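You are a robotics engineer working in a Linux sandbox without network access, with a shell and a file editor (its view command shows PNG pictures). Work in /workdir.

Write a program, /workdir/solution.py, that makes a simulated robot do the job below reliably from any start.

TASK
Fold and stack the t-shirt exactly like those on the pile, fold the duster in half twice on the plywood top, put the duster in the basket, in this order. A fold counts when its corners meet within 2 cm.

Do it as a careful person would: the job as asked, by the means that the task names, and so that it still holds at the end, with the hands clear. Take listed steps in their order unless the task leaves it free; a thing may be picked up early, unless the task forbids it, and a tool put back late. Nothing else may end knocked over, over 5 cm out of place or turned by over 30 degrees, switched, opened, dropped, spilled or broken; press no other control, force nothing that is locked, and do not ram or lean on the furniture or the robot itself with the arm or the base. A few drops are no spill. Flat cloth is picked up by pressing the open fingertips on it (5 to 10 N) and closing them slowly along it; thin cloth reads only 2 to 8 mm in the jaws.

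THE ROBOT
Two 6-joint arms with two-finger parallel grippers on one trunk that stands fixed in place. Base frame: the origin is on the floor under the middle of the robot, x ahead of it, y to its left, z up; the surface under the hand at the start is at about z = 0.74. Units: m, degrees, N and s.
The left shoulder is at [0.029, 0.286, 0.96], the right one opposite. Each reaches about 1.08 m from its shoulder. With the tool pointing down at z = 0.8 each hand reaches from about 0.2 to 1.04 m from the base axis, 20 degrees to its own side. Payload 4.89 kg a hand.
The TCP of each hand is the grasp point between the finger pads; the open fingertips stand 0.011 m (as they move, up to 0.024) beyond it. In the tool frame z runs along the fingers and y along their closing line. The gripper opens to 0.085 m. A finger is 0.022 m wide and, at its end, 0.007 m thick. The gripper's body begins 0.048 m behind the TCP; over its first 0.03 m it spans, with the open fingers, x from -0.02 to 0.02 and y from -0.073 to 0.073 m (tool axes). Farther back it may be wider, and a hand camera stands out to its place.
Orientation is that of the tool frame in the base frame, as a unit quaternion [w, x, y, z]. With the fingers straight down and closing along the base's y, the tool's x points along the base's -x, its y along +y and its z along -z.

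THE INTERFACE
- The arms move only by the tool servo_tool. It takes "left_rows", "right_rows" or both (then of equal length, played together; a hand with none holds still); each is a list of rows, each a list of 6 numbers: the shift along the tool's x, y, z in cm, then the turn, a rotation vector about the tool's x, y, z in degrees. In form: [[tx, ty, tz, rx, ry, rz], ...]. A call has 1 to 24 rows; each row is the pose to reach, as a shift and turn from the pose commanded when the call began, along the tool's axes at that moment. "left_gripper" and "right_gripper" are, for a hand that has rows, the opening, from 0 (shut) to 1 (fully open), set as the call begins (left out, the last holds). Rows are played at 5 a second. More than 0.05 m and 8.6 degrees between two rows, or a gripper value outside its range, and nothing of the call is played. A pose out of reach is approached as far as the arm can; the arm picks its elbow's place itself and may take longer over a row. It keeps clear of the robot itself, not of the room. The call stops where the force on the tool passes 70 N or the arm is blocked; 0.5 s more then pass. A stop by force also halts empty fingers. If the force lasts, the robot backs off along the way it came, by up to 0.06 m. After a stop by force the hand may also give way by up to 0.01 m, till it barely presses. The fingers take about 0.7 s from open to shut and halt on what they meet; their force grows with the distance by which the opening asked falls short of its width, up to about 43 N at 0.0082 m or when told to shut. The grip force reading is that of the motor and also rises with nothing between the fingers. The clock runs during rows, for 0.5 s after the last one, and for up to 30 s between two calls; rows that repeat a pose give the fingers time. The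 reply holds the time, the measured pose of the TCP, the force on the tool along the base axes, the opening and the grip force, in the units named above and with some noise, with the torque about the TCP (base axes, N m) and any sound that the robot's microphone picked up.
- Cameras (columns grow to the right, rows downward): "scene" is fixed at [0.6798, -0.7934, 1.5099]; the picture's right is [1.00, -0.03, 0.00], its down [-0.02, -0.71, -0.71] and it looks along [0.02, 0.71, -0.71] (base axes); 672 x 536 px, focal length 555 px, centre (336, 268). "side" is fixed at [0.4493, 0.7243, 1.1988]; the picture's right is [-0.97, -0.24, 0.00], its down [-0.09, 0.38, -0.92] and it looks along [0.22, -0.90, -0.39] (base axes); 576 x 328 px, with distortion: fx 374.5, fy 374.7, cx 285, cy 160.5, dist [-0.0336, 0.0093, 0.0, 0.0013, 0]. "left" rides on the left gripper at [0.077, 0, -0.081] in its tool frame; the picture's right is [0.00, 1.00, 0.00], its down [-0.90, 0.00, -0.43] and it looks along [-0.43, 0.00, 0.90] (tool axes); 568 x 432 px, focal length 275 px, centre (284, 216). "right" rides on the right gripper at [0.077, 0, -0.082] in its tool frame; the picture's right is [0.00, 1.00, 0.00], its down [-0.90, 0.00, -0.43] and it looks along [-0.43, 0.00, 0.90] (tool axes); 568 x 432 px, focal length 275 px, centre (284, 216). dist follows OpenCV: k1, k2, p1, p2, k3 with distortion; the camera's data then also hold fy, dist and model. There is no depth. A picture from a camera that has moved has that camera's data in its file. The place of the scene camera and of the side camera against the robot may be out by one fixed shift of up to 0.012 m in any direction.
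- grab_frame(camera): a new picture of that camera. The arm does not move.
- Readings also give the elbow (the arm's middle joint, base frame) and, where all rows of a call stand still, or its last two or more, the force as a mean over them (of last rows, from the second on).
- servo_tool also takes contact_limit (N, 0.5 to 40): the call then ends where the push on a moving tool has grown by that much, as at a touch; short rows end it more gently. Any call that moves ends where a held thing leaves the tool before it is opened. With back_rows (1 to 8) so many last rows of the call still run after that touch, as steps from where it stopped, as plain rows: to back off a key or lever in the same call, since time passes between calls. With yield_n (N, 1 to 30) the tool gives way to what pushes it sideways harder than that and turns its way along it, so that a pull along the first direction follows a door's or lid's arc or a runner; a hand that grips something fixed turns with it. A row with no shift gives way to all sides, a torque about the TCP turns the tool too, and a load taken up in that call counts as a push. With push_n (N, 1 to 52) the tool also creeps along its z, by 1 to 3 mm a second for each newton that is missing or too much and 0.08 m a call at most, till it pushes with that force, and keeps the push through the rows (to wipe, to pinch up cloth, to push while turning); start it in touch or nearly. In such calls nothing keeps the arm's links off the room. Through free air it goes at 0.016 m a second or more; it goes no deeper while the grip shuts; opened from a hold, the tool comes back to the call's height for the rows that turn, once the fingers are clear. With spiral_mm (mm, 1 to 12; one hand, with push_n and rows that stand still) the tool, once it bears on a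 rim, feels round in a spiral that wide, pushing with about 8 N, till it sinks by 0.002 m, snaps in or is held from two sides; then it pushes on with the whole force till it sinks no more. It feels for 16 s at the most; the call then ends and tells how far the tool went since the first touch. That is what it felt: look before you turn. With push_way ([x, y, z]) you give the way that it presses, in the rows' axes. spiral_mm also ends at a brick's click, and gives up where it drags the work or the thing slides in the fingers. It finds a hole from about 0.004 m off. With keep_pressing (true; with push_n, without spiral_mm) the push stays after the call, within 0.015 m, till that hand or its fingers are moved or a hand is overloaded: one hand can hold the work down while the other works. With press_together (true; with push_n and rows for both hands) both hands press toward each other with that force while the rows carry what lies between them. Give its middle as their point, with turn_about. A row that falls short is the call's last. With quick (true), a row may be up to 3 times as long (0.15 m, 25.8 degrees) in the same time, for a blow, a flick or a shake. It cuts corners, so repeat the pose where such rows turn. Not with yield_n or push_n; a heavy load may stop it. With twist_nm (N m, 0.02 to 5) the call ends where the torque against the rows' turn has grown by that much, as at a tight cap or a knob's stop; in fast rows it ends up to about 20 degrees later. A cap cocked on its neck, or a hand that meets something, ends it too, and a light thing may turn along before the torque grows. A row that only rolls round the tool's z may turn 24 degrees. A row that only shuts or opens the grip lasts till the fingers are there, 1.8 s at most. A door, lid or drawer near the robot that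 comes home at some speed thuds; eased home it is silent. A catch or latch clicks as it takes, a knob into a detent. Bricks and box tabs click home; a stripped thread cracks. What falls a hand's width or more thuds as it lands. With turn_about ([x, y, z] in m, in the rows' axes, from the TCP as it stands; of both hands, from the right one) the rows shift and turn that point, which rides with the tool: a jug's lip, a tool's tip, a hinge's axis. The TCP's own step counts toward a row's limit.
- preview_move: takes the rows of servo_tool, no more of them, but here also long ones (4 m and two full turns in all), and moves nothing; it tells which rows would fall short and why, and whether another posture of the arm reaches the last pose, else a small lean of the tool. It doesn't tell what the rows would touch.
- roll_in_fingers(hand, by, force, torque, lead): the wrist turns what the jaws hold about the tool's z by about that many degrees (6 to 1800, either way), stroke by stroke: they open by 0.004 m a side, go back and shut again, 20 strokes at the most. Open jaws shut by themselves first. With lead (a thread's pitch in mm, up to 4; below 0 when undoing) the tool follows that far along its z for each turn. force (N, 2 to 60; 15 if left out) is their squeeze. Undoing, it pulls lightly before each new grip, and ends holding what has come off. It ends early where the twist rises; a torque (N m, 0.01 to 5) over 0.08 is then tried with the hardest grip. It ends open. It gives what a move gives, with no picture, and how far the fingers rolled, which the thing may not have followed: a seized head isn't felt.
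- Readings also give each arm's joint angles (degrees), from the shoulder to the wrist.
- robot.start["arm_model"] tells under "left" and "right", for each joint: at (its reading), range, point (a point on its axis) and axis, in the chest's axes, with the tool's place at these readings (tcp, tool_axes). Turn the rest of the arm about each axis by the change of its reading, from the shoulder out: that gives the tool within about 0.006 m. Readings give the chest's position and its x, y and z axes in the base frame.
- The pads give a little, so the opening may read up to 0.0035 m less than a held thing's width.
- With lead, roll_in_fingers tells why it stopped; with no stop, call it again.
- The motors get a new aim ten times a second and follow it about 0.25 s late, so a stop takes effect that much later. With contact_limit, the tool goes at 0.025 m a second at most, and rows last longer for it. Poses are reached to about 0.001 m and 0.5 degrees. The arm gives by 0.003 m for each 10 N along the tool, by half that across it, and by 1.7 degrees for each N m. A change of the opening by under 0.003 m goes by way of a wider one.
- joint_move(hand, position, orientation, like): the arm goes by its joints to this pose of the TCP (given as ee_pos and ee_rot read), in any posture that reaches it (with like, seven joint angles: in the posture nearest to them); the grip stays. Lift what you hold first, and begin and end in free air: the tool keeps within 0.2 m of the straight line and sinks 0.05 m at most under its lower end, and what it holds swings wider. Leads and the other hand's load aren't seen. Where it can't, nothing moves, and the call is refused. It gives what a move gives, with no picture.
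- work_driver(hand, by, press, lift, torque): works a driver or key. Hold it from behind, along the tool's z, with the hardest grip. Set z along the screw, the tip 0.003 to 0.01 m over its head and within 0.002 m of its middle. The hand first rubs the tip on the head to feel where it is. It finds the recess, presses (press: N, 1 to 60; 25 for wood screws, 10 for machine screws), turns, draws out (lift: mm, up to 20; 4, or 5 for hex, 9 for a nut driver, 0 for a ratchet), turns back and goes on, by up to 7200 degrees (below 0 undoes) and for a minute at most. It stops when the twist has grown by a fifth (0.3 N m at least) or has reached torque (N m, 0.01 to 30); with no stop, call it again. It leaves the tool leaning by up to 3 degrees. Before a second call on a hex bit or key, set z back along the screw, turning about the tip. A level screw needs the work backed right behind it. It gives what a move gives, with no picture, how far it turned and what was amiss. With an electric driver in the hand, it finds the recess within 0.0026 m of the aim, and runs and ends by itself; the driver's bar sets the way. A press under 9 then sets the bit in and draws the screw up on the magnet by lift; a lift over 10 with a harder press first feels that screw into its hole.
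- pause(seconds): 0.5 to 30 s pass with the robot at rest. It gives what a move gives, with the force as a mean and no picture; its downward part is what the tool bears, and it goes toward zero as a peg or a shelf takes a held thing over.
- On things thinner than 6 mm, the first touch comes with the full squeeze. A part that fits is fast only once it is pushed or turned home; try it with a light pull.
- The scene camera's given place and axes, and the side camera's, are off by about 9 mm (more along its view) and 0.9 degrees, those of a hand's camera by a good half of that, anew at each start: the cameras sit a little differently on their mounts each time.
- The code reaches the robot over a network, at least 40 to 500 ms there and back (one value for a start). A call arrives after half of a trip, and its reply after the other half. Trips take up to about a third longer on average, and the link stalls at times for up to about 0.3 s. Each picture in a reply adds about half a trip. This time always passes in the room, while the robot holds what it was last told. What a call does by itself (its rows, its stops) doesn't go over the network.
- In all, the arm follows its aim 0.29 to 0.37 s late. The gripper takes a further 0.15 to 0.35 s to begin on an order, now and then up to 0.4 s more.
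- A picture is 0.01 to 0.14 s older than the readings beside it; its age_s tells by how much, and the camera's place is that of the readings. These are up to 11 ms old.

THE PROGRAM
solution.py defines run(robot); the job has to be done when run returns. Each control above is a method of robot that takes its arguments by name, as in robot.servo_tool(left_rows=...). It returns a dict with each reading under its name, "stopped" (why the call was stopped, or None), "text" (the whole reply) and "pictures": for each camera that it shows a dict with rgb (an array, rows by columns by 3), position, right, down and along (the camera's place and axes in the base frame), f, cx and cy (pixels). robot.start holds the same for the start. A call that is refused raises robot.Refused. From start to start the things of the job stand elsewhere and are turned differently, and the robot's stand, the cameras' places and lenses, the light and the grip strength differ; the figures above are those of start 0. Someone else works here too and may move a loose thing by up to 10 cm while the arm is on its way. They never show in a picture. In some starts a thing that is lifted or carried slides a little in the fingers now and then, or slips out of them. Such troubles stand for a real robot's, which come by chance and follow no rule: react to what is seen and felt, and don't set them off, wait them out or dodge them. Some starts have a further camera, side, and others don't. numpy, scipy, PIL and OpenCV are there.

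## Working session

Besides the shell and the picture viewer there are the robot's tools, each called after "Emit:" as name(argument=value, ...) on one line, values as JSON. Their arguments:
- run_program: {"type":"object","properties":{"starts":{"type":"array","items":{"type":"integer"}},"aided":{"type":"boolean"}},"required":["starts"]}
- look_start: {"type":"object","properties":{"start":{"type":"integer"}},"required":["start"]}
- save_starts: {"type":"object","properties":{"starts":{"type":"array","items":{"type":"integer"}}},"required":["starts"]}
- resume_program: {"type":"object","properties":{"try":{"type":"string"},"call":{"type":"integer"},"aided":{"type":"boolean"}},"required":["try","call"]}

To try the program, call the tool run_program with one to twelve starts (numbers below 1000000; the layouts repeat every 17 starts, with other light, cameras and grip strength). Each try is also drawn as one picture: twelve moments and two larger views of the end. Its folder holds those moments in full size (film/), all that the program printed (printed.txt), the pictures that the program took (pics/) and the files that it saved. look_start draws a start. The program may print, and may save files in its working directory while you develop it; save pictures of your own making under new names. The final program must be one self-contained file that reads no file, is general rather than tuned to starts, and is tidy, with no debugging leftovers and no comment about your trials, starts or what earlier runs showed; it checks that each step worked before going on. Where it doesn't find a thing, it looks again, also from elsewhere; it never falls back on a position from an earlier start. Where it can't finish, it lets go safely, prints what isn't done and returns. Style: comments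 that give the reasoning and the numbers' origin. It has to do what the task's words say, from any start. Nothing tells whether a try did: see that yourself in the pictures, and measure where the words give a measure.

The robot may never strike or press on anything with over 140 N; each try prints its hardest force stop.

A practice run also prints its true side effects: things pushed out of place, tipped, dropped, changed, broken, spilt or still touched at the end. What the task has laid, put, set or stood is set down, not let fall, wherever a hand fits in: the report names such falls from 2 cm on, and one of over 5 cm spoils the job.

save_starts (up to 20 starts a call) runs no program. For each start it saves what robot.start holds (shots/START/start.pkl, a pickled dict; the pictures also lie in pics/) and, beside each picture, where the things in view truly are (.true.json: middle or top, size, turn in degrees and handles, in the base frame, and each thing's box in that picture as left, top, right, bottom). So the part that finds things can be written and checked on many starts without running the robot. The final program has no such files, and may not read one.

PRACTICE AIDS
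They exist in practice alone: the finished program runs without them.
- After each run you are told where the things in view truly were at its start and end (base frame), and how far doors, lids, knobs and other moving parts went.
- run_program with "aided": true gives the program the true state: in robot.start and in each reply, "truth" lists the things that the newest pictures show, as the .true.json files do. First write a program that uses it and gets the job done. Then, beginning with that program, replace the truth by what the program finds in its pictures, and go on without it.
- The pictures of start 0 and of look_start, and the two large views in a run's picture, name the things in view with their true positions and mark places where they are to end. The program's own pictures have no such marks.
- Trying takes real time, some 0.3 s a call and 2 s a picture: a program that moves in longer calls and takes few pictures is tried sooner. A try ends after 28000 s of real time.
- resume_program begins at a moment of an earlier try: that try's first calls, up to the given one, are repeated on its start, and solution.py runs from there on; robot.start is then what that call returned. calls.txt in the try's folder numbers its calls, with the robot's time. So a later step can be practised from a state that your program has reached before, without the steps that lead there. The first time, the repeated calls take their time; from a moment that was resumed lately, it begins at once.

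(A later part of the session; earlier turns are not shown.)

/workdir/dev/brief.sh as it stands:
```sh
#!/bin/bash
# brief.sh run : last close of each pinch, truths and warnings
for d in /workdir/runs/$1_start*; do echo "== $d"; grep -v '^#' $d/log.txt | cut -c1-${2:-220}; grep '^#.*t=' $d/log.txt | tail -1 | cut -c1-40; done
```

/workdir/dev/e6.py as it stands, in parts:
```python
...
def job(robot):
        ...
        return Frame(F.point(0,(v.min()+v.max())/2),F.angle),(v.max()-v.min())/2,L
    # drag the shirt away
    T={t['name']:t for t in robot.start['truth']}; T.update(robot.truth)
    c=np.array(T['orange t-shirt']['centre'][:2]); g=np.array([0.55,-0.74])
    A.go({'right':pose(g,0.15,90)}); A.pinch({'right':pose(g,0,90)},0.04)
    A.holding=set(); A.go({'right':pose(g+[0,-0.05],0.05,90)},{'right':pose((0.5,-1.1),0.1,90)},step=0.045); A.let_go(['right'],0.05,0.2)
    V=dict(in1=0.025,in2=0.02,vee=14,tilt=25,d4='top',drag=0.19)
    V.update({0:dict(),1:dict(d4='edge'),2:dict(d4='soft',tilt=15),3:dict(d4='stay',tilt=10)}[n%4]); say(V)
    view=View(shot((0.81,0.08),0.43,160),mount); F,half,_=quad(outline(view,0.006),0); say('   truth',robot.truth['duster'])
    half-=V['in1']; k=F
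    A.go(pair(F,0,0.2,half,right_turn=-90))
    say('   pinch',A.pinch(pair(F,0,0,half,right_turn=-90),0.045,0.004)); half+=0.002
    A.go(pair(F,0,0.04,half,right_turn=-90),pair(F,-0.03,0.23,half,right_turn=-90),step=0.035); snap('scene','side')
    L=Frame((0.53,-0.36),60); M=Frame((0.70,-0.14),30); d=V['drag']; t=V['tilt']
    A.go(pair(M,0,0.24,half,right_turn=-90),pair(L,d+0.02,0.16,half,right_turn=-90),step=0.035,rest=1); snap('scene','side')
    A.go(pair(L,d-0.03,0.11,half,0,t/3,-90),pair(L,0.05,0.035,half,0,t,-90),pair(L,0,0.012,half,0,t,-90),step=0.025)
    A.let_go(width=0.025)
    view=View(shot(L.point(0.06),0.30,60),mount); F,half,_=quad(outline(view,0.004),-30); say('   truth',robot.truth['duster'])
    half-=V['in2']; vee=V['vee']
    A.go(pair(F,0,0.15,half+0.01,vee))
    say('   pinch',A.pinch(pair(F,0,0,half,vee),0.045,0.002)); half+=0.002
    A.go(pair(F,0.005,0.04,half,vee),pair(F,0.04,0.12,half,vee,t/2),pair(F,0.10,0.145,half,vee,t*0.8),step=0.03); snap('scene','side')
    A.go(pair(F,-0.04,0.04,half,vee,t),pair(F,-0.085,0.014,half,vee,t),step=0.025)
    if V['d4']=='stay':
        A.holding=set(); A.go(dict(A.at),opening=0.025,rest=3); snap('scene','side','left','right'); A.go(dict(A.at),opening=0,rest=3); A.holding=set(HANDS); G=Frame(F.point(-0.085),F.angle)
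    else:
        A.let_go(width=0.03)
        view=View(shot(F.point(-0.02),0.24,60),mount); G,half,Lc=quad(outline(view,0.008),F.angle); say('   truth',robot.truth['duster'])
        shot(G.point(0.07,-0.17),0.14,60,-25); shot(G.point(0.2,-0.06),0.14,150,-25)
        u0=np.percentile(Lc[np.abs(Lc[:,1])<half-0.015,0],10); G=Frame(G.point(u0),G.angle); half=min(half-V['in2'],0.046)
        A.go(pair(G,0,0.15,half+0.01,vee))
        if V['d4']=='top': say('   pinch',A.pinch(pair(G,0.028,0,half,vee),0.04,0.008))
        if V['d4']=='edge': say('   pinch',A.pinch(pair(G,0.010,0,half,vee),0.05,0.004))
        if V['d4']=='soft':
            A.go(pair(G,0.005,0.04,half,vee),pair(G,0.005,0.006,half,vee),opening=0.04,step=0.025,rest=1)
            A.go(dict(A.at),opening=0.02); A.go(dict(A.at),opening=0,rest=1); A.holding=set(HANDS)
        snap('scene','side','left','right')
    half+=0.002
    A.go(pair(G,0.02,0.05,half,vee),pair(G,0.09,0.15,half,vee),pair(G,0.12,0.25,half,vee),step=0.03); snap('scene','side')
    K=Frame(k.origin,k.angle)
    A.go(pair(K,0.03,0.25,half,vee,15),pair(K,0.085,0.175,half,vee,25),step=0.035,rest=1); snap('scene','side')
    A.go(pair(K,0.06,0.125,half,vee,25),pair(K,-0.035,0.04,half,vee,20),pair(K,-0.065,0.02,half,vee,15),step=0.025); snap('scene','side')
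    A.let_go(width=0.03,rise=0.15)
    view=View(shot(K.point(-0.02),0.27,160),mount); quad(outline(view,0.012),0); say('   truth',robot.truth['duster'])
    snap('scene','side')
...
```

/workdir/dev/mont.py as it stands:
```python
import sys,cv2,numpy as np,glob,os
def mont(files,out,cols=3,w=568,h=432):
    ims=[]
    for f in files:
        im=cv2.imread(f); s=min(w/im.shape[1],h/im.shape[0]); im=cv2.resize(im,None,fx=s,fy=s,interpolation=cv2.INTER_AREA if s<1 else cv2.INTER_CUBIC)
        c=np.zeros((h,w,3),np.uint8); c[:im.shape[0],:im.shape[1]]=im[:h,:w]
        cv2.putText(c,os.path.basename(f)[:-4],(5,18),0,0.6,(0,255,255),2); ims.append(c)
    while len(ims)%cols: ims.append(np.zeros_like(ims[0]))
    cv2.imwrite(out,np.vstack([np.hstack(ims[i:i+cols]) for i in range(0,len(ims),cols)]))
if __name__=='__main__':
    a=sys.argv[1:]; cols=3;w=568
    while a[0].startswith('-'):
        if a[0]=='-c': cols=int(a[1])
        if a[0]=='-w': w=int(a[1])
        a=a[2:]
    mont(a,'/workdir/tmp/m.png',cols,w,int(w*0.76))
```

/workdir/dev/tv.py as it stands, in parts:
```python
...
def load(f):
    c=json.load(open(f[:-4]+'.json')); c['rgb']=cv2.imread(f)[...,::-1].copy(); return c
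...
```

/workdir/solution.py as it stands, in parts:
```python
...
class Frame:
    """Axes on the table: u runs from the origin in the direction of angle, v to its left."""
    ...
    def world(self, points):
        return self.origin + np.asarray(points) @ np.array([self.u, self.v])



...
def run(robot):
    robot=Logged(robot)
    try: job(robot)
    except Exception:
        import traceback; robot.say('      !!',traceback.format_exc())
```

```bash
cd /workdir && cat > dev/mock.py <<'E'
"""Kinematic stand-in for the robot: checks row limits, reach, joint ranges and clearances."""
import pickle,numpy as np,cv2,sys
from scipy.spatial.transform import Rotation as Rot
class Refused(Exception): pass
def segdist(a,b,c,d):
    t=np.linspace(0,1,12)[:,None]; P=a+t*(b-a); Q=c+t*(d-c); return np.linalg.norm(P[:,None]-Q,axis=-1).min()
class Mock:
    Refused=Refused
    def __init__(s,start=0,paint=None,verbose=False):
        s.start=pickle.load(open(f'/workdir/shots/{start}/start.pkl','rb')); s.M=s.start['arm_model']; s.paint=paint; s.t=0; s.n=0; s.verbose=verbose
        s.q={h:np.array(s.M[h]['at']) for h in s.M}; s.cmd={h:s.fk(h,s.q[h])[:2] for h in s.M}; s.open={h:0.085 for h in s.M}; s.F={h:[0,0,0] for h in s.M}; s.held=lambda h:0.004; s.hook=None
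    def fk(s,h,q):
        m=s.M[h]; R=Rot.identity(); t=np.zeros(3); pts=[];axs=[]
        for j in range(7):
            p=np.array(m['point'][j])+[0,0,0.96]; a=np.array(m['axis'][j]); pts.append(R.apply(p)+t); axs.append(R.apply(a))
            r=Rot.from_rotvec(a*(q[j]-m['at'][j]),degrees=True); t=t+R.apply(p-r.apply(p)); R=R*r
        return R.apply(np.array(m['tcp'])+[0,0,0.96])+t,R*Rot.from_matrix(np.array(m['tool_axes']).T),np.array(pts),np.array(axs)
    def ik(s,h,p,R):
        q=s.q[h].copy(); rg=np.array(s.M[h]['range'])
        for i in range(12):
            p0,R0,pts,axs=s.fk(h,q); e=np.r_[p-p0,0.3*(R*R0.inv()).as_rotvec()]
            if np.linalg.norm(e)<3e-4: break
            J=np.vstack([np.cross(axs,p0-pts).T,0.3*axs.T]); q=np.clip(q+np.degrees(np.linalg.solve(J.T@J+1e-5*np.eye(7),J.T@e)),rg[:,0],rg[:,1])
        s.q[h]=q; return np.linalg.norm(e)
    def caps(s,h):
        p,R,pts,axs=s.fk(h,s.q[h]); z=R.apply([0,0,1]); x=R.apply([1,0,0]); y=R.apply([0,1,0]); c=p+0.08*x-0.09*z; w=0.02+s.open[h]/2.8
        return dict(upper=(pts[1],pts[3]-0.127*axs[1]*(1 if h=='left' else -1),0.055),fore=(pts[3],pts[4],0.045),w1=(pts[4],pts[5]+0.3*(pts[5]-pts[4]),0.04),w2=(pts[5],pts[6]+0.2*(pts[6]-pts[5]),0.04),w3=(pts[6]-0.03*z,p-0.09*z,0.04),
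                    body=(p-0.055*z-w*y,p-0.055*z+w*y,0.02),finger=(p-0.05*z,p+0.012*z,0.011),cam=(c-0.008*y,c+0.008*y,0.022))
    def reply(s,text=''):
        r={'t':s.t,'stopped':None,'text':text}
        for h in s.M:
            p,R=s.fk(h,s.q[h])[:2]; r.update({h+'_ee_pos':p.tolist(),h+'_ee_rot':np.roll(R.as_quat(),1).tolist(),h+'_opening':s.open[h],h+'_ft_force':s.F[h],h+'_joint angles':np.round(s.q[h],0).tolist()})
        return r
    def servo_tool(s,**k):
        H=[h for h in s.M if h+'_rows' in k]; n=len(k[H[0]+'_rows']); assert 1<=n<=24; s.n+=1; c0=dict(s.cmd); notes={}
        for h in H:
            assert len(k[h+'_rows'])==n
            if h+'_gripper' in k: g=k[h+'_gripper']; assert 0<=g<=1; s.open[h]=g*0.085 if g>0 else s.held(h)
            s.F[h]=[0,0,k.get('push_n',0)]
        for i in range(n):
            for h in H:
                r=np.array(k[h+'_rows'][i]); p=c0[h][0]+c0[h][1].apply(r[:3]/100); R=c0[h][1]*Rot.from_rotvec(r[3:],degrees=True)
                d,a=np.linalg.norm(p-s.cmd[h][0]),np.degrees((R*s.cmd[h][1].inv()).magnitude())
                if d>0.05 or a>8.6: raise Refused(f'row {i} {h} {d:.3f} {a:.1f}')
                s.cmd[h]=(p,R); e=s.ik(h,p,R)
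                if e>0.002: notes['short '+h]=f'{e:.3f} at {np.round(p,2)}'
                if abs(s.q[h][6])>165 or s.q[h][3]>155 or s.q[h][3]<12: notes['range '+h]=str(np.round(s.q[h]))
            L,Rr=s.caps('left'),s.caps('right')
            d,a,b=min((segdist(*L[a][:2],*Rr[b][:2])-L[a][2]-Rr[b][2],a,b) for a in L for b in Rr)
            if d<0.03 and d<notes.get('_d',1): notes['_d']=d; notes['arms']=f'{d:.3f} {a}-{b}'
            for h,C in (('left',L),('right',Rr)):
                for a,(p,q,r) in C.items():
                    for e in (p,q):
                        if e[0]+r>1.01: notes['wall '+h]=f'{a} {e[0]+r:.3f}'
                        if a!='finger' and 0.24<e[0]+r and e[0]-r<0.61 and -0.065<e[1]+r and e[1]-r<0.25 and e[2]-r<0.83: notes['pile '+h]=f'{a} z{e[2]-r:.3f}'
                        if a in('cam','w3','w2','w1') and e[2]-r<0.805: notes['low '+h]=f'{a} z{e[2]-r:.3f} at {np.round(e[:2],2)}'
        notes.pop('_d',0); s.t+=0.2*n+0.7; r=s.reply('\n'.join(f'{a}: {b}' for a,b in notes.items()) or 't:')
        if s.hook: s.hook(s,k,r)
        return r
    def grab_frame(s,camera):
        if camera not in s.M: return {'pictures':{camera:s.start['pictures'].get(camera)}}
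        p,R=s.fk(camera,s.q[camera])[:2]
        c=dict(position=p+R.apply([0.077,0,-0.082]),right=R.apply([0,1,0]),down=R.apply([-0.902,0,-0.4315]),along=R.apply([-0.4315,0,0.902]),f=275.,cx=284.,cy=216.)
        v,u=np.mgrid[:432,:568]; d=((u+.5-284)/275)[...,None]*c['right']+((v+.5-216)/275)[...,None]*c['down']+c['along']
        im=np.zeros((432,568,3),np.uint8); im[:]=(190,165,125)
        for poly,z,col in s.paint(s):
            G=c['position'][:2]+d[...,:2]*(0.74+z-c['position'][2])/np.minimum(d[...,2:],-1e-3)
            m=np.zeros((2400,1400),np.uint8); cv2.fillPoly(m,[np.round((np.array(poly)+[0,1.7])*1000).astype('i4')],1)
            im[cv2.remap(m,(G[...,0]*1000).astype('f4'),((G[...,1]+1.7)*1000).astype('f4'),cv2.INTER_NEAREST)>0]=col
        c['rgb']=im; r=s.reply(); r['pictures']={camera:c}; return r
E
cat > dev/m6.py <<'E'
import os,sys; sys.path.insert(0,'/workdir/dev'); from mock import *
exec(open('/workdir/solution.py').read())
n=int(sys.argv[1]); os.makedirs(f'/workdir/tmp/mock_start{n}',exist_ok=True); os.chdir(f'/workdir/tmp/mock_start{n}')
find_mount=lambda *a:np.zeros(6)
T={t['name']:t for c in('scene','right','left') for t in json.load(open(f'/workdir/shots/{n}/pics/000_{c}.true.json'))['things']} if __import__('json') and not globals().update(json=__import__('json')) else 0
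def rect(c,a,l,w): return Frame(c,a).world([(-l/2,-w/2),(l/2,-w/2),(l/2,w/2),(-l/2,w/2)])
stage=[0]
def paint(m):
    B=(60,100,190); k=T['wash basket']['top'][:2]
    return [([np.array(T['duster']['corners'])[:,:2],rect((0.562,-0.305),60,0.127,0.29),rect((0.55,-0.30),60,0.127,0.145),rect(k,0,0.145,0.127)][min(3,max(0,stage[0]-1))],0.005,B)]
m=Mock(n,paint); m.start['truth']=list(T.values())
def hook(m,k,r):
    r['truth']=list(T.values())
    if 0.02<k.get('right_gripper',0)*0.085<0.06 and hook.shut and 'push_n' not in k: stage[0]+=1
    if 'right_gripper' in k: hook.shut=k['right_gripper']==0
hook.shut=False; m.hook=hook
run(m); os.system("grep -B1 -v '^#' log.txt | grep -v truth | sed -E 's/ F\[[^]]*\]//g; s/(\.[0-9]{3})[0-9]+/\\1/g' | cut -c1-200")
E
python3 dev/m6.py 8
```

```text
#10 picture right
mount [0. 0. 0. 0. 0. 0.]
--
#18 [4s t=31.5] let_go/go | r [0.5, -1.1, 1.066] o0.05
{'in1': 0.025, 'in2': 0.02, 'vee': 14, 'tilt': 25, 'd4': 'top', 'drag': 0.19}
--
#21 picture right
   quad [0.846 0.063] -1.0 [[-107, -151], [-126, 138], [107, -139], [126, 151]] v [-0.146  0.146]
--
#27 [5s t=53.5] pinch shut | l [0.849, 0.184, 0.771] o0.004 | r [0.844, -0.058, 0.771] o0.004
   pinch {'left': 0.004, 'right': 0.004}
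--
#34 [6s t=62.6] go | l [0.419, -0.307, 0.776] o0.004 | r [0.632, -0.43, 0.776] o0.004
      !! arms: 0.028 w1-upper [61.0, 66.0, 0.0, 41.0, 94.0, 111.0, 33.0] [-25.0, 30.0, 0.0, 119.0, 151.0, 65.0, 5.0]
#35 [6s t=63.9] let_go/go | l [0.419, -0.307, 0.776] o0.025 | r [0.632, -0.43, 0.776] o0.025
      !! arms: 0.028 w1-upper [61.0, 66.0, 0.0, 41.0, 94.0, 111.0, 33.0] [-25.0, 30.0, 0.0, 119.0, 151.0, 65.0, 5.0]
#36 [6s t=65.6] let_go/go | l [0.419, -0.307, 0.896] o0.025 | r [0.631, -0.43, 0.896] o0.025
      !! arms: 0.022 w1-upper [61.0, 61.0, 0.0, 32.0, 80.0, 111.0, 33.0] [-25.0, 16.0, 0.0, 115.0, 133.0, 65.0, 5.0]
#37 [6s t=69.9] shot/go | l [0.42, 0.33, 1.096] o0.085 | r [0.591, -0.254, 0.949] o0.085
      !! arms: 0.027 w1-upper [-7.0, -20.0, 0.0, 113.0, 93.0, 90.0, -7.0] [7.0, 16.0, 0.0, 99.0, 110.0, 98.0, -53.0]
#38 picture right
   quad [ 0.562 -0.305] -30.3 [[-145, -64], [-145, 63], [145, -63], [145, 64]] v [-0.064  0.064]
--
#43 [7s t=80.0] pinch shut | l [0.587, -0.262, 0.771] o0.004 | r [0.537, -0.347, 0.771] o0.004
   pinch {'left': 0.004, 'right': 0.004}
--
#51 picture right
   quad [ 0.55 -0.3 ] -30.0 [[-72, -63], [-71, 62], [72, -62], [71, 64]] v [-0.063  0.063]
--
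#54 [8s t=99.1] shot/go | l [0.42, 0.33, 1.096] o0.085 | r [0.603, -0.4, 0.841] o0.085
      !! range right: [ -15.   29.    0.   96.  101.   84. -166.] [-7.0, -20.0, 0.0, 113.0, 93.0, 90.0, -7.0] [-15.0, 29.0, 0.0, 96.0, 101.0, 84.0, -166.0]
--
#60 [8s t=109.2] pinch shut | l [0.536, -0.236, 0.777] o0.004 | r [0.487, -0.32, 0.777] o0.004
   pinch {'left': 0.004, 'right': 0.004}
--
#77 picture right
   quad [0.851 0.064] -1.9 [[-67, -64], [-71, 60], [67, -60], [71, 64]] v [-0.063  0.064]/workdir/dev/m6.py:17: SyntaxWarning: invalid escape sequence '\['
  run(m); os.system("grep -B1 -v '^#' log.txt | grep -v truth | sed -E 's/ F\[[^]]*\]//g; s/(\.[0-9]{3})[0-9]+/\\1/g' | cut -c1-200")
```

```bash
cd /workdir && sed -i 's/shot((0.81,0.08),0.43,160)/shot((0.80,0.07),0.47,180)/; s/L=Frame((0.53,-0.36),60)/L=Frame((0.56,-0.34),60)/; s/shot(K.point(-0.02),0.27,160)/shot(K.point(-0.02),0.27,180)/; s/G.point(0.2,-0.06),0.14,150,-25/G.point(0.2,-0.06),0.14,-210+360-10,-25/' dev/e6.py && sed -i 's/rect((0.562,-0.305)/rect((0.592,-0.285)/; s/rect((0.55,-0.30)/rect((0.58,-0.28)/; s/os.system("grep/os.system(r"grep/; s/\\\\1/\\1/' dev/m6.py && cat src/a_head.py src/b_arms.py src/c_view.py src/d_find.py dev/proxy.py dev/e6.py > solution.py && for s in 8 15 0; do python3 dev/m6.py $s | grep -v '^--' | grep -E 'quad|!!'; done
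```

```text
   quad [0.856 0.063] 2.8 [[-126, -143], [-127, 146], [126, -146], [127, 142]] v [-0.146  0.146]
   quad [ 0.592 -0.285] -30.3 [[-145, -64], [-145, 63], [145, -63], [145, 64]] v [-0.064  0.064]
      !! pile left: cam z0.812 [39.0, 47.0, 0.0, 94.0, 168.0, 80.0, -79.0] [1.0, 29.0, 0.0, 149.0, 206.0, 91.0, -59.0]
      !! pile left: cam z0.812 [39.0, 47.0, 0.0, 94.0, 168.0, 80.0, -79.0] [1.0, 29.0, 0.0, 149.0, 206.0, 91.0, -59.0]
      !! pile left: cam z0.827 [39.0, 36.0, 0.0, 92.0, 155.0, 80.0, -79.0] [1.0, 0.0, 0.0, 145.0, 174.0, 91.0, -59.0]
   quad [ 0.58 -0.28] -30.0 [[-72, -63], [-71, 62], [72, -62], [71, 64]] v [-0.063  0.063]
   quad [0.853 0.064] 0.0 [[-71, -62], [-71, 62], [71, -62], [71, 62]] v [-0.063  0.063]
   quad [0.789 0.096] -0.5 [[-127, -142], [-127, 148], [127, -148], [127, 142]] v [-0.146  0.146]
   quad [ 0.592 -0.285] -29.9 [[-145, -63], [-145, 64], [145, -64], [145, 63]] v [-0.064  0.063]
   quad [0.784 0.097] 0.0 [[-72, -62], [-72, 61], [72, -61], [72, 62]] v [-0.062  0.062]
   quad [0.836 0.082] 10.7 [[-127, -140], [-126, 146], [127, -147], [126, 141]] v [-0.146  0.144]
   quad [ 0.592 -0.285] -30.3 [[-145, -64], [-145, 62], [145, -63], [145, 64]] v [-0.063  0.064]
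      !! pile left: cam z0.812 [39.0, 47.0, 0.0, 94.0, 168.0, 80.0, -79.0] [1.0, 29.0, 0.0, 149.0, 206.0, 91.0, -59.0]
      !! pile left: cam z0.812 [39.0, 47.0, 0.0, 94.0, 168.0, 80.0, -79.0] [1.0, 29.0, 0.0, 149.0, 206.0, 91.0, -59.0]
      !! pile left: cam z0.827 [39.0, 36.0, 0.0, 92.0, 155.0, 80.0, -79.0] [1.0, 0.0, 0.0, 145.0, 174.0, 91.0, -59.0]
   quad [ 0.58 -0.28] -30.0 [[-72, -63], [-71, 62], [72, -62], [71, 64]] v [-0.063  0.063]
   quad [0.832 0.081] 0.0 [[-70, -62], [-70, 61], [70, -61], [70, 62]] v [-0.062  0.062]
```

```bash
cd /workdir && sed -i 's/L=Frame((0.56,-0.34),60)/L=Frame((0.565,-0.355),60)/' dev/e6.py && cat src/a_head.py src/b_arms.py src/c_view.py src/d_find.py dev/proxy.py dev/e6.py > solution.py
```

```text
(no output)
```

Emit:
run_program(starts=[8,1,6,15], aided=true)

```text
start 8: the program ran to its end; ended at 165 s after 81 calls; force stops 0; side effects: none; picture: runs/012_start8/film.png
truly, at the start (base frame, m): orange t-shirt middle [0.595, -0.445, 0.742]; duster middle [0.852, 0.065, 0.745]; plywood top top [0.63, -0.675, 0.74], turned -90.0 degrees; wash basket top [0.853, 0.064, 0.744], turned -86.0 degrees; folded orange t-shirt middle [0.434, 0.091, 0.769], turned -89.0 degrees; folded orange t-shirt middle [0.451, 0.096, 0.749], turned -91.0 degrees
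truly, at the end (base frame, m): orange t-shirt middle [0.545, -0.808, 0.746]; duster middle [0.839, 0.054, 0.75]; wash basket top [0.853, 0.064, 0.744], turned -86.0 degrees; basket middle [0.853, 0.064, 0.767], turned -86.0 degrees; folded orange t-shirt middle [0.434, 0.091, 0.769], turned -89.0 degrees; folded orange t-shirt middle [0.451, 0.096, 0.749], turned -91.0 degrees; light switch rocker middle [1.034, 0.0, 1.193], turned to 7.0 degrees (shut -7.0, open 7.0)
truly, parts that move: light switch rocker turns from -7 (shut) to 7 (open) degrees: 7 at the start, 7 to 7 on the way, 7 at the end

start 1: the program ran to its end; ended at 160 s after 82 calls; force stops 0; side effects: none; picture: runs/012_start1/film.png
truly, at the start (base frame, m): orange t-shirt middle [0.595, -0.475, 0.742]; duster middle [0.802, 0.101, 0.745]; plywood top top [0.63, -0.675, 0.74], turned -90.0 degrees; wash basket top [0.802, 0.099, 0.744], turned -94.0 degrees; folded orange t-shirt middle [0.433, 0.091, 0.769], turned -89.0 degrees; folded orange t-shirt middle [0.451, 0.096, 0.749], turned -91.0 degrees; basket middle [0.802, 0.099, 0.767], turned -94.0 degrees
truly, at the end (base frame, m): orange t-shirt middle [0.539, -0.828, 0.746]; duster middle [0.795, 0.089, 0.75]; plywood top top [0.63, -0.675, 0.74], turned -90.0 degrees; wash basket top [0.803, 0.099, 0.744], turned -94.0 degrees; basket middle [0.803, 0.099, 0.767], turned -94.0 degrees; folded orange t-shirt middle [0.433, 0.091, 0.769], turned -89.0 degrees; folded orange t-shirt middle [0.451, 0.096, 0.749], turned -91.0 degrees; light switch rocker middle [1.034, 0.0, 1.193], turned to 7.0 degrees (shut -7.0, open 7.0)
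truly, parts that move: light switch rocker turns from -7 (shut) to 7 (open) degrees: 7 at the start, 7 to 7 on the way, 7 at the end

start 6: the program ran to its end; ended at 157 s after 78 calls; force stops 0; side effects: none; picture: runs/012_start6/film.png
truly, at the start (base frame, m): orange t-shirt middle [0.597, -0.445, 0.742]; duster middle [0.816, 0.069, 0.745]; plywood top top [0.63, -0.675, 0.74], turned -90.0 degrees; wash basket top [0.817, 0.068, 0.744], turned -92.0 degrees; folded orange t-shirt middle [0.433, 0.091, 0.769], turned -89.0 degrees; folded orange t-shirt middle [0.451, 0.096, 0.749], turned -91.0 degrees; basket middle [0.817, 0.068, 0.767], turned -92.0 degrees
truly, at the end (base frame, m): orange t-shirt middle [0.543, -0.811, 0.745]; duster middle [0.812, 0.071, 0.75]; plywood top top [0.63, -0.675, 0.74], turned -90.0 degrees; wash basket top [0.817, 0.068, 0.744], turned -92.0 degrees; basket middle [0.817, 0.068, 0.767], turned -92.0 degrees; folded orange t-shirt middle [0.433, 0.091, 0.769], turned -89.0 degrees; folded orange t-shirt middle [0.451, 0.096, 0.749], turned -91.0 degrees; light switch rocker middle [1.034, 0.0, 1.193], turned to 7.0 degrees (shut -7.0, open 7.0)
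truly, parts that move: green flat box left side turns from 90 (shut) to 0 (open) degrees: 0 at the start, 0 to 0 on the way, 0 at the end; green flat box left front ear turns from 90 (shut) to 0 (open) degrees: -0 at the start, -0 to -0 on the way, -0 at the end; green flat box left lid wing turns from 90 (shut) to 0 (open) degrees: 0 at the start, 0 to 0 on the way, 0 at the end; green flat box back wall turns from 90 (shut) to 0 (open) degrees: -0 at the start, -0 to -0 on the way, -0 at the end; green flat box front wall turns from 90 (shut) to 0 (open) degrees: -0 at the start, -0 to -0 on the way, -0 at the end; green flat box lid turns from 90 (shut) to 0 (open) degrees: 0 at the start, 0 to 0 on the way, 0 at the end; green flat box inner wall turns from 90 (shut) to 0 (open) degrees: 0 at the start, 0 to 0 on the way, 0 at the end; light switch rocker turns from -7 (shut) to 7 (open) degrees: 7 at the start, 7 to 7 on the way, 7 at the end

start 15: the program ran to its end; ended at 140 s after 68 calls; force stops 0; side effects: none; picture: runs/012_start15/film.png
truly, at the start (base frame, m): orange t-shirt middle [0.597, -0.475, 0.742]; duster middle [0.784, 0.098, 0.745]; plywood top top [0.63, -0.675, 0.74], turned -90.0 degrees; wash basket top [0.785, 0.097, 0.744], turned -90.0 degrees; folded orange t-shirt middle [0.434, 0.091, 0.769], turned -89.0 degrees; folded orange t-shirt middle [0.451, 0.096, 0.749], turned -91.0 degrees; basket middle [0.785, 0.097, 0.767], turned -90.0 degrees
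truly, at the end (base frame, m): orange t-shirt middle [0.542, -0.829, 0.746]; duster middle [0.772, 0.095, 0.753]; plywood top top [0.63, -0.675, 0.74], turned -90.0 degrees; wash basket top [0.785, 0.097, 0.744], turned -90.0 degrees; basket middle [0.785, 0.097, 0.767], turned -90.0 degrees; folded orange t-shirt middle [0.434, 0.091, 0.769], turned -89.0 degrees; folded orange t-shirt middle [0.451, 0.096, 0.749], turned -91.0 degrees; light switch rocker middle [1.034, 0.0, 1.193], turned to 7.0 degrees (shut -7.0, open 7.0)
truly, parts that move: green flat box left side turns from 90 (shut) to 0 (open) degrees: 0 at the start, 0 to 0 on the way, 0 at the end; green flat box left lid wing turns from 90 (shut) to 0 (open) degrees: 0 at the start, 0 to 0 on the way, 0 at the end; green flat box back wall turns from 90 (shut) to 0 (open) degrees: -0 at the start, -0 to -0 on the way, -0 at the end; green flat box front wall turns from 90 (shut) to 0 (open) degrees: -0 at the start, -0 to -0 on the way, -0 at the end; green flat box lid turns from 90 (shut) to 0 (open) degrees: 0 at the start, 0 to 0 on the way, 0 at the end; green flat box inner wall turns from 90 (shut) to 0 (open) degrees: 0 at the start, 0 to 0 on the way, 0 at the end; light switch rocker turns from -7 (shut) to 7 (open) degrees: 7 at the start, 7 to 7 on the way, 7 at the end
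```

```bash
cd /workdir && dev/brief.sh 012
```

```text
== /workdir/runs/012_start1
mount [ 3.2  0.5 -8.9 10.5 -7.  -0.7]
{'in1': 0.025, 'in2': 0.02, 'vee': 14, 'tilt': 25, 'd4': 'edge', 'drag': 0.19}
   quad [0.805 0.099] -5.0 [[-125, -140], [-126, 144], [125, -143], [126, 140]] v [-0.143  0.149]
   truth {'name': 'duster', 'centre': [0.802, 0.101, 0.745], 'corners': [[0.668, -0.033, 0.745], [0.92, -0.059, 0.745], [0.944, 0.229, 0.746], [0.691, 0.255, 0.745]], 'top_z': 0.746}
   pinch {'left': 0.0029, 'right': 0.0025}
   quad [ 0.584 -0.32 ] -32.9 [[-142, -69], [-143, 55], [142, -54], [143, 68]] v [-0.06   0.065]
   truth {'name': 'duster', 'centre': [0.587, -0.317, 0.742], 'corners': [[0.428, -0.302, 0.746], [0.676, -0.444, 0.744], [0.745, -0.34, 0.743], [0.494, -0.195, 0.744]], 'top_z': 0.75}
   pinch {'left': 0.0072, 'right': 0.0043}
   quad [ 0.559 -0.301] -33.8 [[-69, -64], [-71, 62], [69, -64], [71, 66]] v [-0.066  0.059]
   truth {'name': 'duster', 'centre': [0.561, -0.302, 0.745], 'corners': [[0.469, -0.317, 0.754], [0.579, -0.394, 0.742], [0.658, -0.285, 0.745], [0.536, -0.212, 0.754]], 'top_z': 0.775}
   pinch {'left': 0.0114, 'right': 0.0102}
   quad [0.782 0.096] -4.8 [[-66, -53], [-65, 63], [66, -91], [65, 81]] v [-0.069  0.071]
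   truth {'name': 'duster', 'centre': [0.795, 0.089, 0.75], 'corners': [[0.721, 0.164, 0.745], [0.715, 0.049, 0.766], [0.838, 0.0, 0.76], [0.856, 0.174, 0.745]], 'top_z': 0.774}
#79 [667s t=159.9] shot/go | l [0.418, 0
== /workdir/runs/012_start15
mount [ 2.6  2.4 -1.4 -3.  -3.7 -0.1]
{'in1': 0.025, 'in2': 0.02, 'vee': 14, 'tilt': 10, 'd4': 'stay', 'drag': 0.19}
   quad [0.789 0.096] -0.7 [[-125, -142], [-126, 145], [125, -142], [126, 140]] v [-0.143  0.151]
   truth {'name': 'duster', 'centre': [0.784, 0.098, 0.745], 'corners': [[0.663, 0.245, 0.745], [0.66, -0.045, 0.745], [0.914, -0.053, 0.745], [0.917, 0.237, 0.746]], 'top_z': 0.746}
   pinch {'left': 0.0022, 'right': 0.0028}
   quad [ 0.584 -0.324] -34.1 [[-146, -71], [-144, 55], [146, -49], [144, 65]] v [-0.056  0.07 ]
   truth {'name': 'duster', 'centre': [0.586, -0.319, 0.743], 'corners': [[0.428, -0.302, 0.753], [0.675, -0.445, 0.75], [0.739, -0.34, 0.741], [0.492, -0.197, 0.742]], 'top_z': 0.758}
   pinch {'left': 0.0032, 'right': 0.0064}
   quad [0.777 0.092] -4.0 [[-62, -56], [-72, 62], [62, -66], [72, 60]] v [-0.064  0.062]
   truth {'name': 'duster', 'centre': [0.772, 0.095, 0.753], 'corners': [[0.711, 0.048, 0.759], [0.83, 0.026, 0.768], [0.854, 0.147, 0.751], [0.708, 0.159, 0.748]], 'top_z': 0.78}
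#65 [655s t=139.3] shot/go | l [0.419, 0
== /workdir/runs/012_start6
mount [ 1.8 -1.7 -0.1  2.4  0.4  1.5]
{'in1': 0.025, 'in2': 0.02, 'vee': 14, 'tilt': 15, 'd4': 'soft', 'drag': 0.19}
   quad [0.819 0.066] -3.0 [[-124, -141], [-126, 144], [124, -144], [126, 141]] v [-0.143  0.15 ]
   truth {'name': 'duster', 'centre': [0.816, 0.069, 0.745], 'corners': [[0.688, -0.07, 0.745], [0.941, -0.086, 0.745], [0.953, 0.204, 0.746], [0.7, 0.219, 0.745]], 'top_z': 0.746}
   pinch {'left': 0.0032, 'right': 0.0028}
   quad [ 0.581 -0.32 ] -34.0 [[-144, -72], [-143, 54], [144, -53], [143, 71]] v [-0.06   0.065]
   truth {'name': 'duster', 'centre': [0.584, -0.318, 0.742], 'corners': [[0.426, -0.301, 0.753], [0.673, -0.444, 0.747], [0.742, -0.34, 0.743], [0.492, -0.194, 0.744]], 'top_z': 0.754}
   pinch {'left': 0.0064, 'right': 0.0067}
   quad [ 0.554 -0.301] -37.2 [[-66, -64], [-70, 63], [66, -67], [70, 69]] v [-0.067  0.061]
   truth {'name': 'duster', 'centre': [0.557, -0.302, 0.745], 'corners': [[0.466, -0.313, 0.756], [0.564, -0.397, 0.741], [0.656, -0.288, 0.742], [0.536, -0.211, 0.754]], 'top_z': 0.768}
   quad [0.812 0.074] -1.7 [[-72, -66], [-70, 59], [72, -56], [70, 63]] v [-0.068  0.057]
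   truth {'name': 'duster', 'centre': [0.812, 0.071, 0.75], 'corners': [[0.746, 0.136, 0.755], [0.74, 0.011, 0.76], [0.871, 0.016, 0.775], [0.887, 0.138, 0.745]], 'top_z': 0.784}
#75 [776s t=156.1] shot/go | l [0.422, 0
== /workdir/runs/012_start8
mount [ 4.9 -2.   6.6 -6.2  8.6  7.5]
{'in1': 0.025, 'in2': 0.02, 'vee': 14, 'tilt': 25, 'd4': 'top', 'drag': 0.19}
   quad [0.855 0.064] 2.8 [[-125, -142], [-124, 145], [125, -144], [124, 141]] v [-0.143  0.15 ]
   truth {'name': 'duster', 'centre': [0.852, 0.065, 0.745], 'corners': [[0.722, 0.204, 0.745], [0.737, -0.086, 0.745], [0.991, -0.077, 0.745], [0.976, 0.212, 0.746]], 'top_z': 0.746}
   pinch {'left': 0.0024, 'right': 0.0028}
   quad [ 0.585 -0.32 ] -33.0 [[-144, -72], [-143, 53], [144, -51], [143, 70]] v [-0.061  0.064]
   truth {'name': 'duster', 'centre': [0.589, -0.318, 0.742], 'corners': [[0.43, -0.303, 0.753], [0.679, -0.444, 0.741], [0.747, -0.34, 0.743], [0.495, -0.196, 0.744]], 'top_z': 0.754}
   pinch {'left': 0.0067, 'right': 0.0036}
   quad [ 0.557 -0.3  ] -33.7 [[-67, -64], [-70, 62], [67, -66], [70, 68]] v [-0.066  0.06 ]
   truth {'name': 'duster', 'centre': [0.561, -0.301, 0.745], 'corners': [[0.47, -0.316, 0.756], [0.576, -0.393, 0.745], [0.658, -0.282, 0.743], [0.536, -0.211, 0.752]], 'top_z': 0.772}
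   pinch {'left': 0.0027, 'right': 0.0083}
   quad [0.839 0.042] -7.5 [[-62, -49], [-77, 73], [62, -77], [77, 53]] v [-0.066  0.121]
   truth {'name': 'duster', 'centre': [0.839, 0.054, 0.75], 'corners': [[0.771, 0.003, 0.754], [0.886, -0.037, 0.767], [0.926, 0.084, 0.746], [0.773, 0.122, 0.761]], 'top_z': 0.77}
#78 [793s t=164.2] shot/go | l [0.42, 0.
```

```bash
cd /workdir && for s in 8 1 6 15; do ls runs/012_start$s/pics/*.png | xargs -n1 basename | tr '\n' ' '; echo; done; python3 dev/mont.py -c 5 -w 400 $(for s in 8 1 6; do ls runs/012_start$s/pics/*_right.png | sed -n '8,11p;13p'; done) $(ls runs/012_start15/pics/*_right.png | sed -n '7,10p')
```

```text
000_left.png 000_right.png 000_scene.png 000_side.png 002_right.png 005_right.png 007_right.png 010_right.png 012_right.png 027_right.png 038_scene.png 039_side.png 041_scene.png 042_side.png 049_right.png 058_scene.png 059_side.png 065_right.png 068_right.png 070_right.png 080_scene.png 081_side.png 082_left.png 083_right.png 085_scene.png 086_side.png 088_scene.png 089_side.png 091_scene.png 092_side.png 097_right.png 098_scene.png 099_side.png 
000_left.png 000_right.png 000_scene.png 000_side.png 002_right.png 005_right.png 007_right.png 010_right.png 012_right.png 027_right.png 038_scene.png 039_side.png 041_scene.png 042_side.png 049_right.png 059_scene.png 060_side.png 066_right.png 069_right.png 071_right.png 081_scene.png 082_side.png 083_left.png 084_right.png 086_scene.png 087_side.png 089_scene.png 090_side.png 092_scene.png 093_side.png 098_right.png 099_scene.png 100_side.png 
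000_left.png 000_right.png 000_scene.png 000_side.png 002_right.png 005_right.png 007_right.png 010_right.png 012_right.png 027_right.png 038_scene.png 039_side.png 041_scene.png 042_side.png 049_right.png 058_scene.png 059_side.png 065_right.png 068_right.png 070_right.png 076_scene.png 077_side.png 078_left.png 079_right.png 081_scene.png 082_side.png 084_scene.png 085_side.png 087_scene.png 088_side.png 093_right.png 094_scene.png 095_side.png 
000_left.png 000_right.png 000_scene.png 000_side.png 002_right.png 005_right.png 007_right.png 010_right.png 012_right.png 028_right.png 039_scene.png 040_side.png 042_scene.png 043_side.png 050_right.png 060_scene.png 061_side.png 065_scene.png 066_side.png 067_left.png 068_right.png 071_scene.png 072_side.png 074_scene.png 075_side.png 077_scene.png 078_side.png 083_right.png 084_scene.png 085_side.png 
```

View /workdir/tmp/m.png

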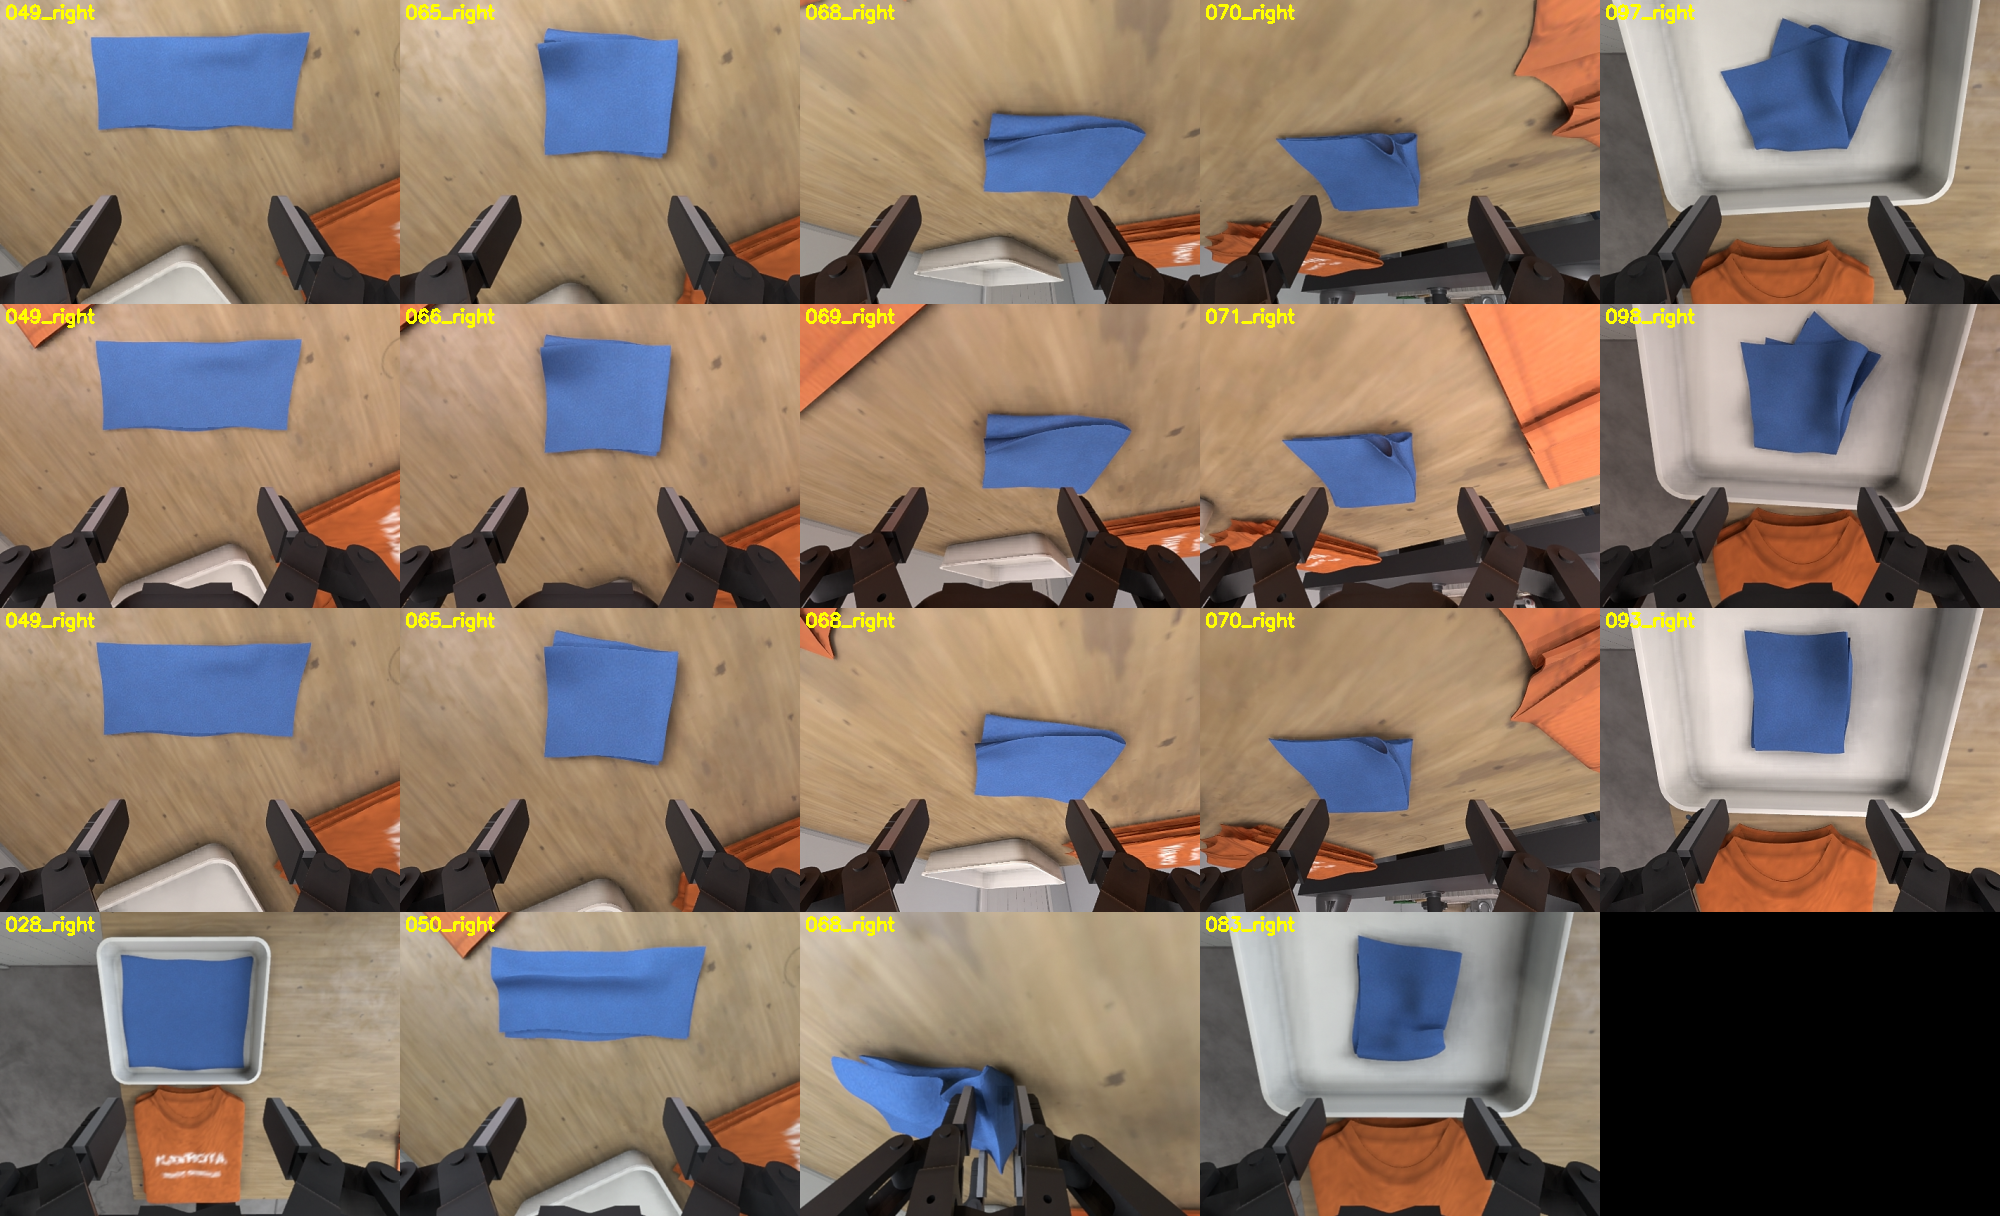

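```bash
cd /workdir && python3 dev/mont.py -c 3 -w 660 runs/012_start6/pics/{065_right,078_left,079_right,081_scene,087_scene,093_right}.png runs/012_start1/pics/{083_left,084_right}.png runs/012_start15/pics/083_right.png; sed -n '/#70 /,$p' runs/012_start6/log.txt | grep -v -e picture -e truth | cut -c1-200;  sed -n '/#71 /,$p' runs/012_start1/log.txt | grep -v -e picture -e truth | cut -c1-200
```

```text
#70 [752s t=147.7] go | l [0.753, 0.125, 0.781] F[-0.1, -2.0, 0.9] o0.0056 | r [0.746, 0.023, 0.784] F[1.3, 1.7, -0.4] o0.0041
#73 [768s t=150.2] let_go/go | l [0.753, 0.125, 0.781] F[-1.5, 0.4, -0.6] o0.03 | r [0.746, 0.022, 0.784] F[-0.3, -0.1, 1.0] o0.0299
#74 [773s t=152.2] let_go/go | l [0.753, 0.124, 0.931] F[0.2, 0.6, 0.2] o0.03 | r [0.746, 0.023, 0.933] F[0.7, 0.6, -0.3] o0.0299
#75 [776s t=156.1] shot/go | l [0.422, 0.33, 1.092] F[0.2, 0.1, -0.5] o0.085 | r [0.737, 0.073, 0.917] F[0.1, 0.1, 0.4] o0.0851
   quad [0.812 0.074] -1.7 [[-72, -66], [-70, 59], [72, -56], [70, 63]] v [-0.068  0.057]
#71 [635s t=148.5] go | l [0.885, 0.146, 0.938] F[-0.7, -3.4, 0.8] o0.0099 | r [0.875, 0.046, 0.936] F[0.3, 3.1, -0.2] o0.0093
#74 [650s t=151.7] go | l [0.739, 0.159, 0.782] F[-1.2, -3.3, 0.1] o0.0099 | r [0.73, 0.059, 0.783] F[0.0, 2.7, -0.4] o0.0093
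#77 [659s t=153.9] let_go/go | l [0.739, 0.16, 0.782] F[-0.4, 0.0, 0.6] o0.03 | r [0.73, 0.058, 0.782] F[-0.8, -0.5, -0.5] o0.0297
#78 [664s t=155.9] let_go/go | l [0.739, 0.157, 0.933] F[-0.1, -0.2, 0.3] o0.03 | r [0.729, 0.059, 0.933] F[0.3, -0.1, 0.4] o0.0297
#79 [667s t=159.9] shot/go | l [0.418, 0.331, 1.092] F[-0.9, -0.5, 0.7] o0.0856 | r [0.724, 0.105, 0.917] F[-0.2, -0.1, -0.2] o0.0852
   quad [0.782 0.096] -4.8 [[-66, -53], [-65, 63], [66, -91], [65, 81]] v [-0.069  0.071]
```

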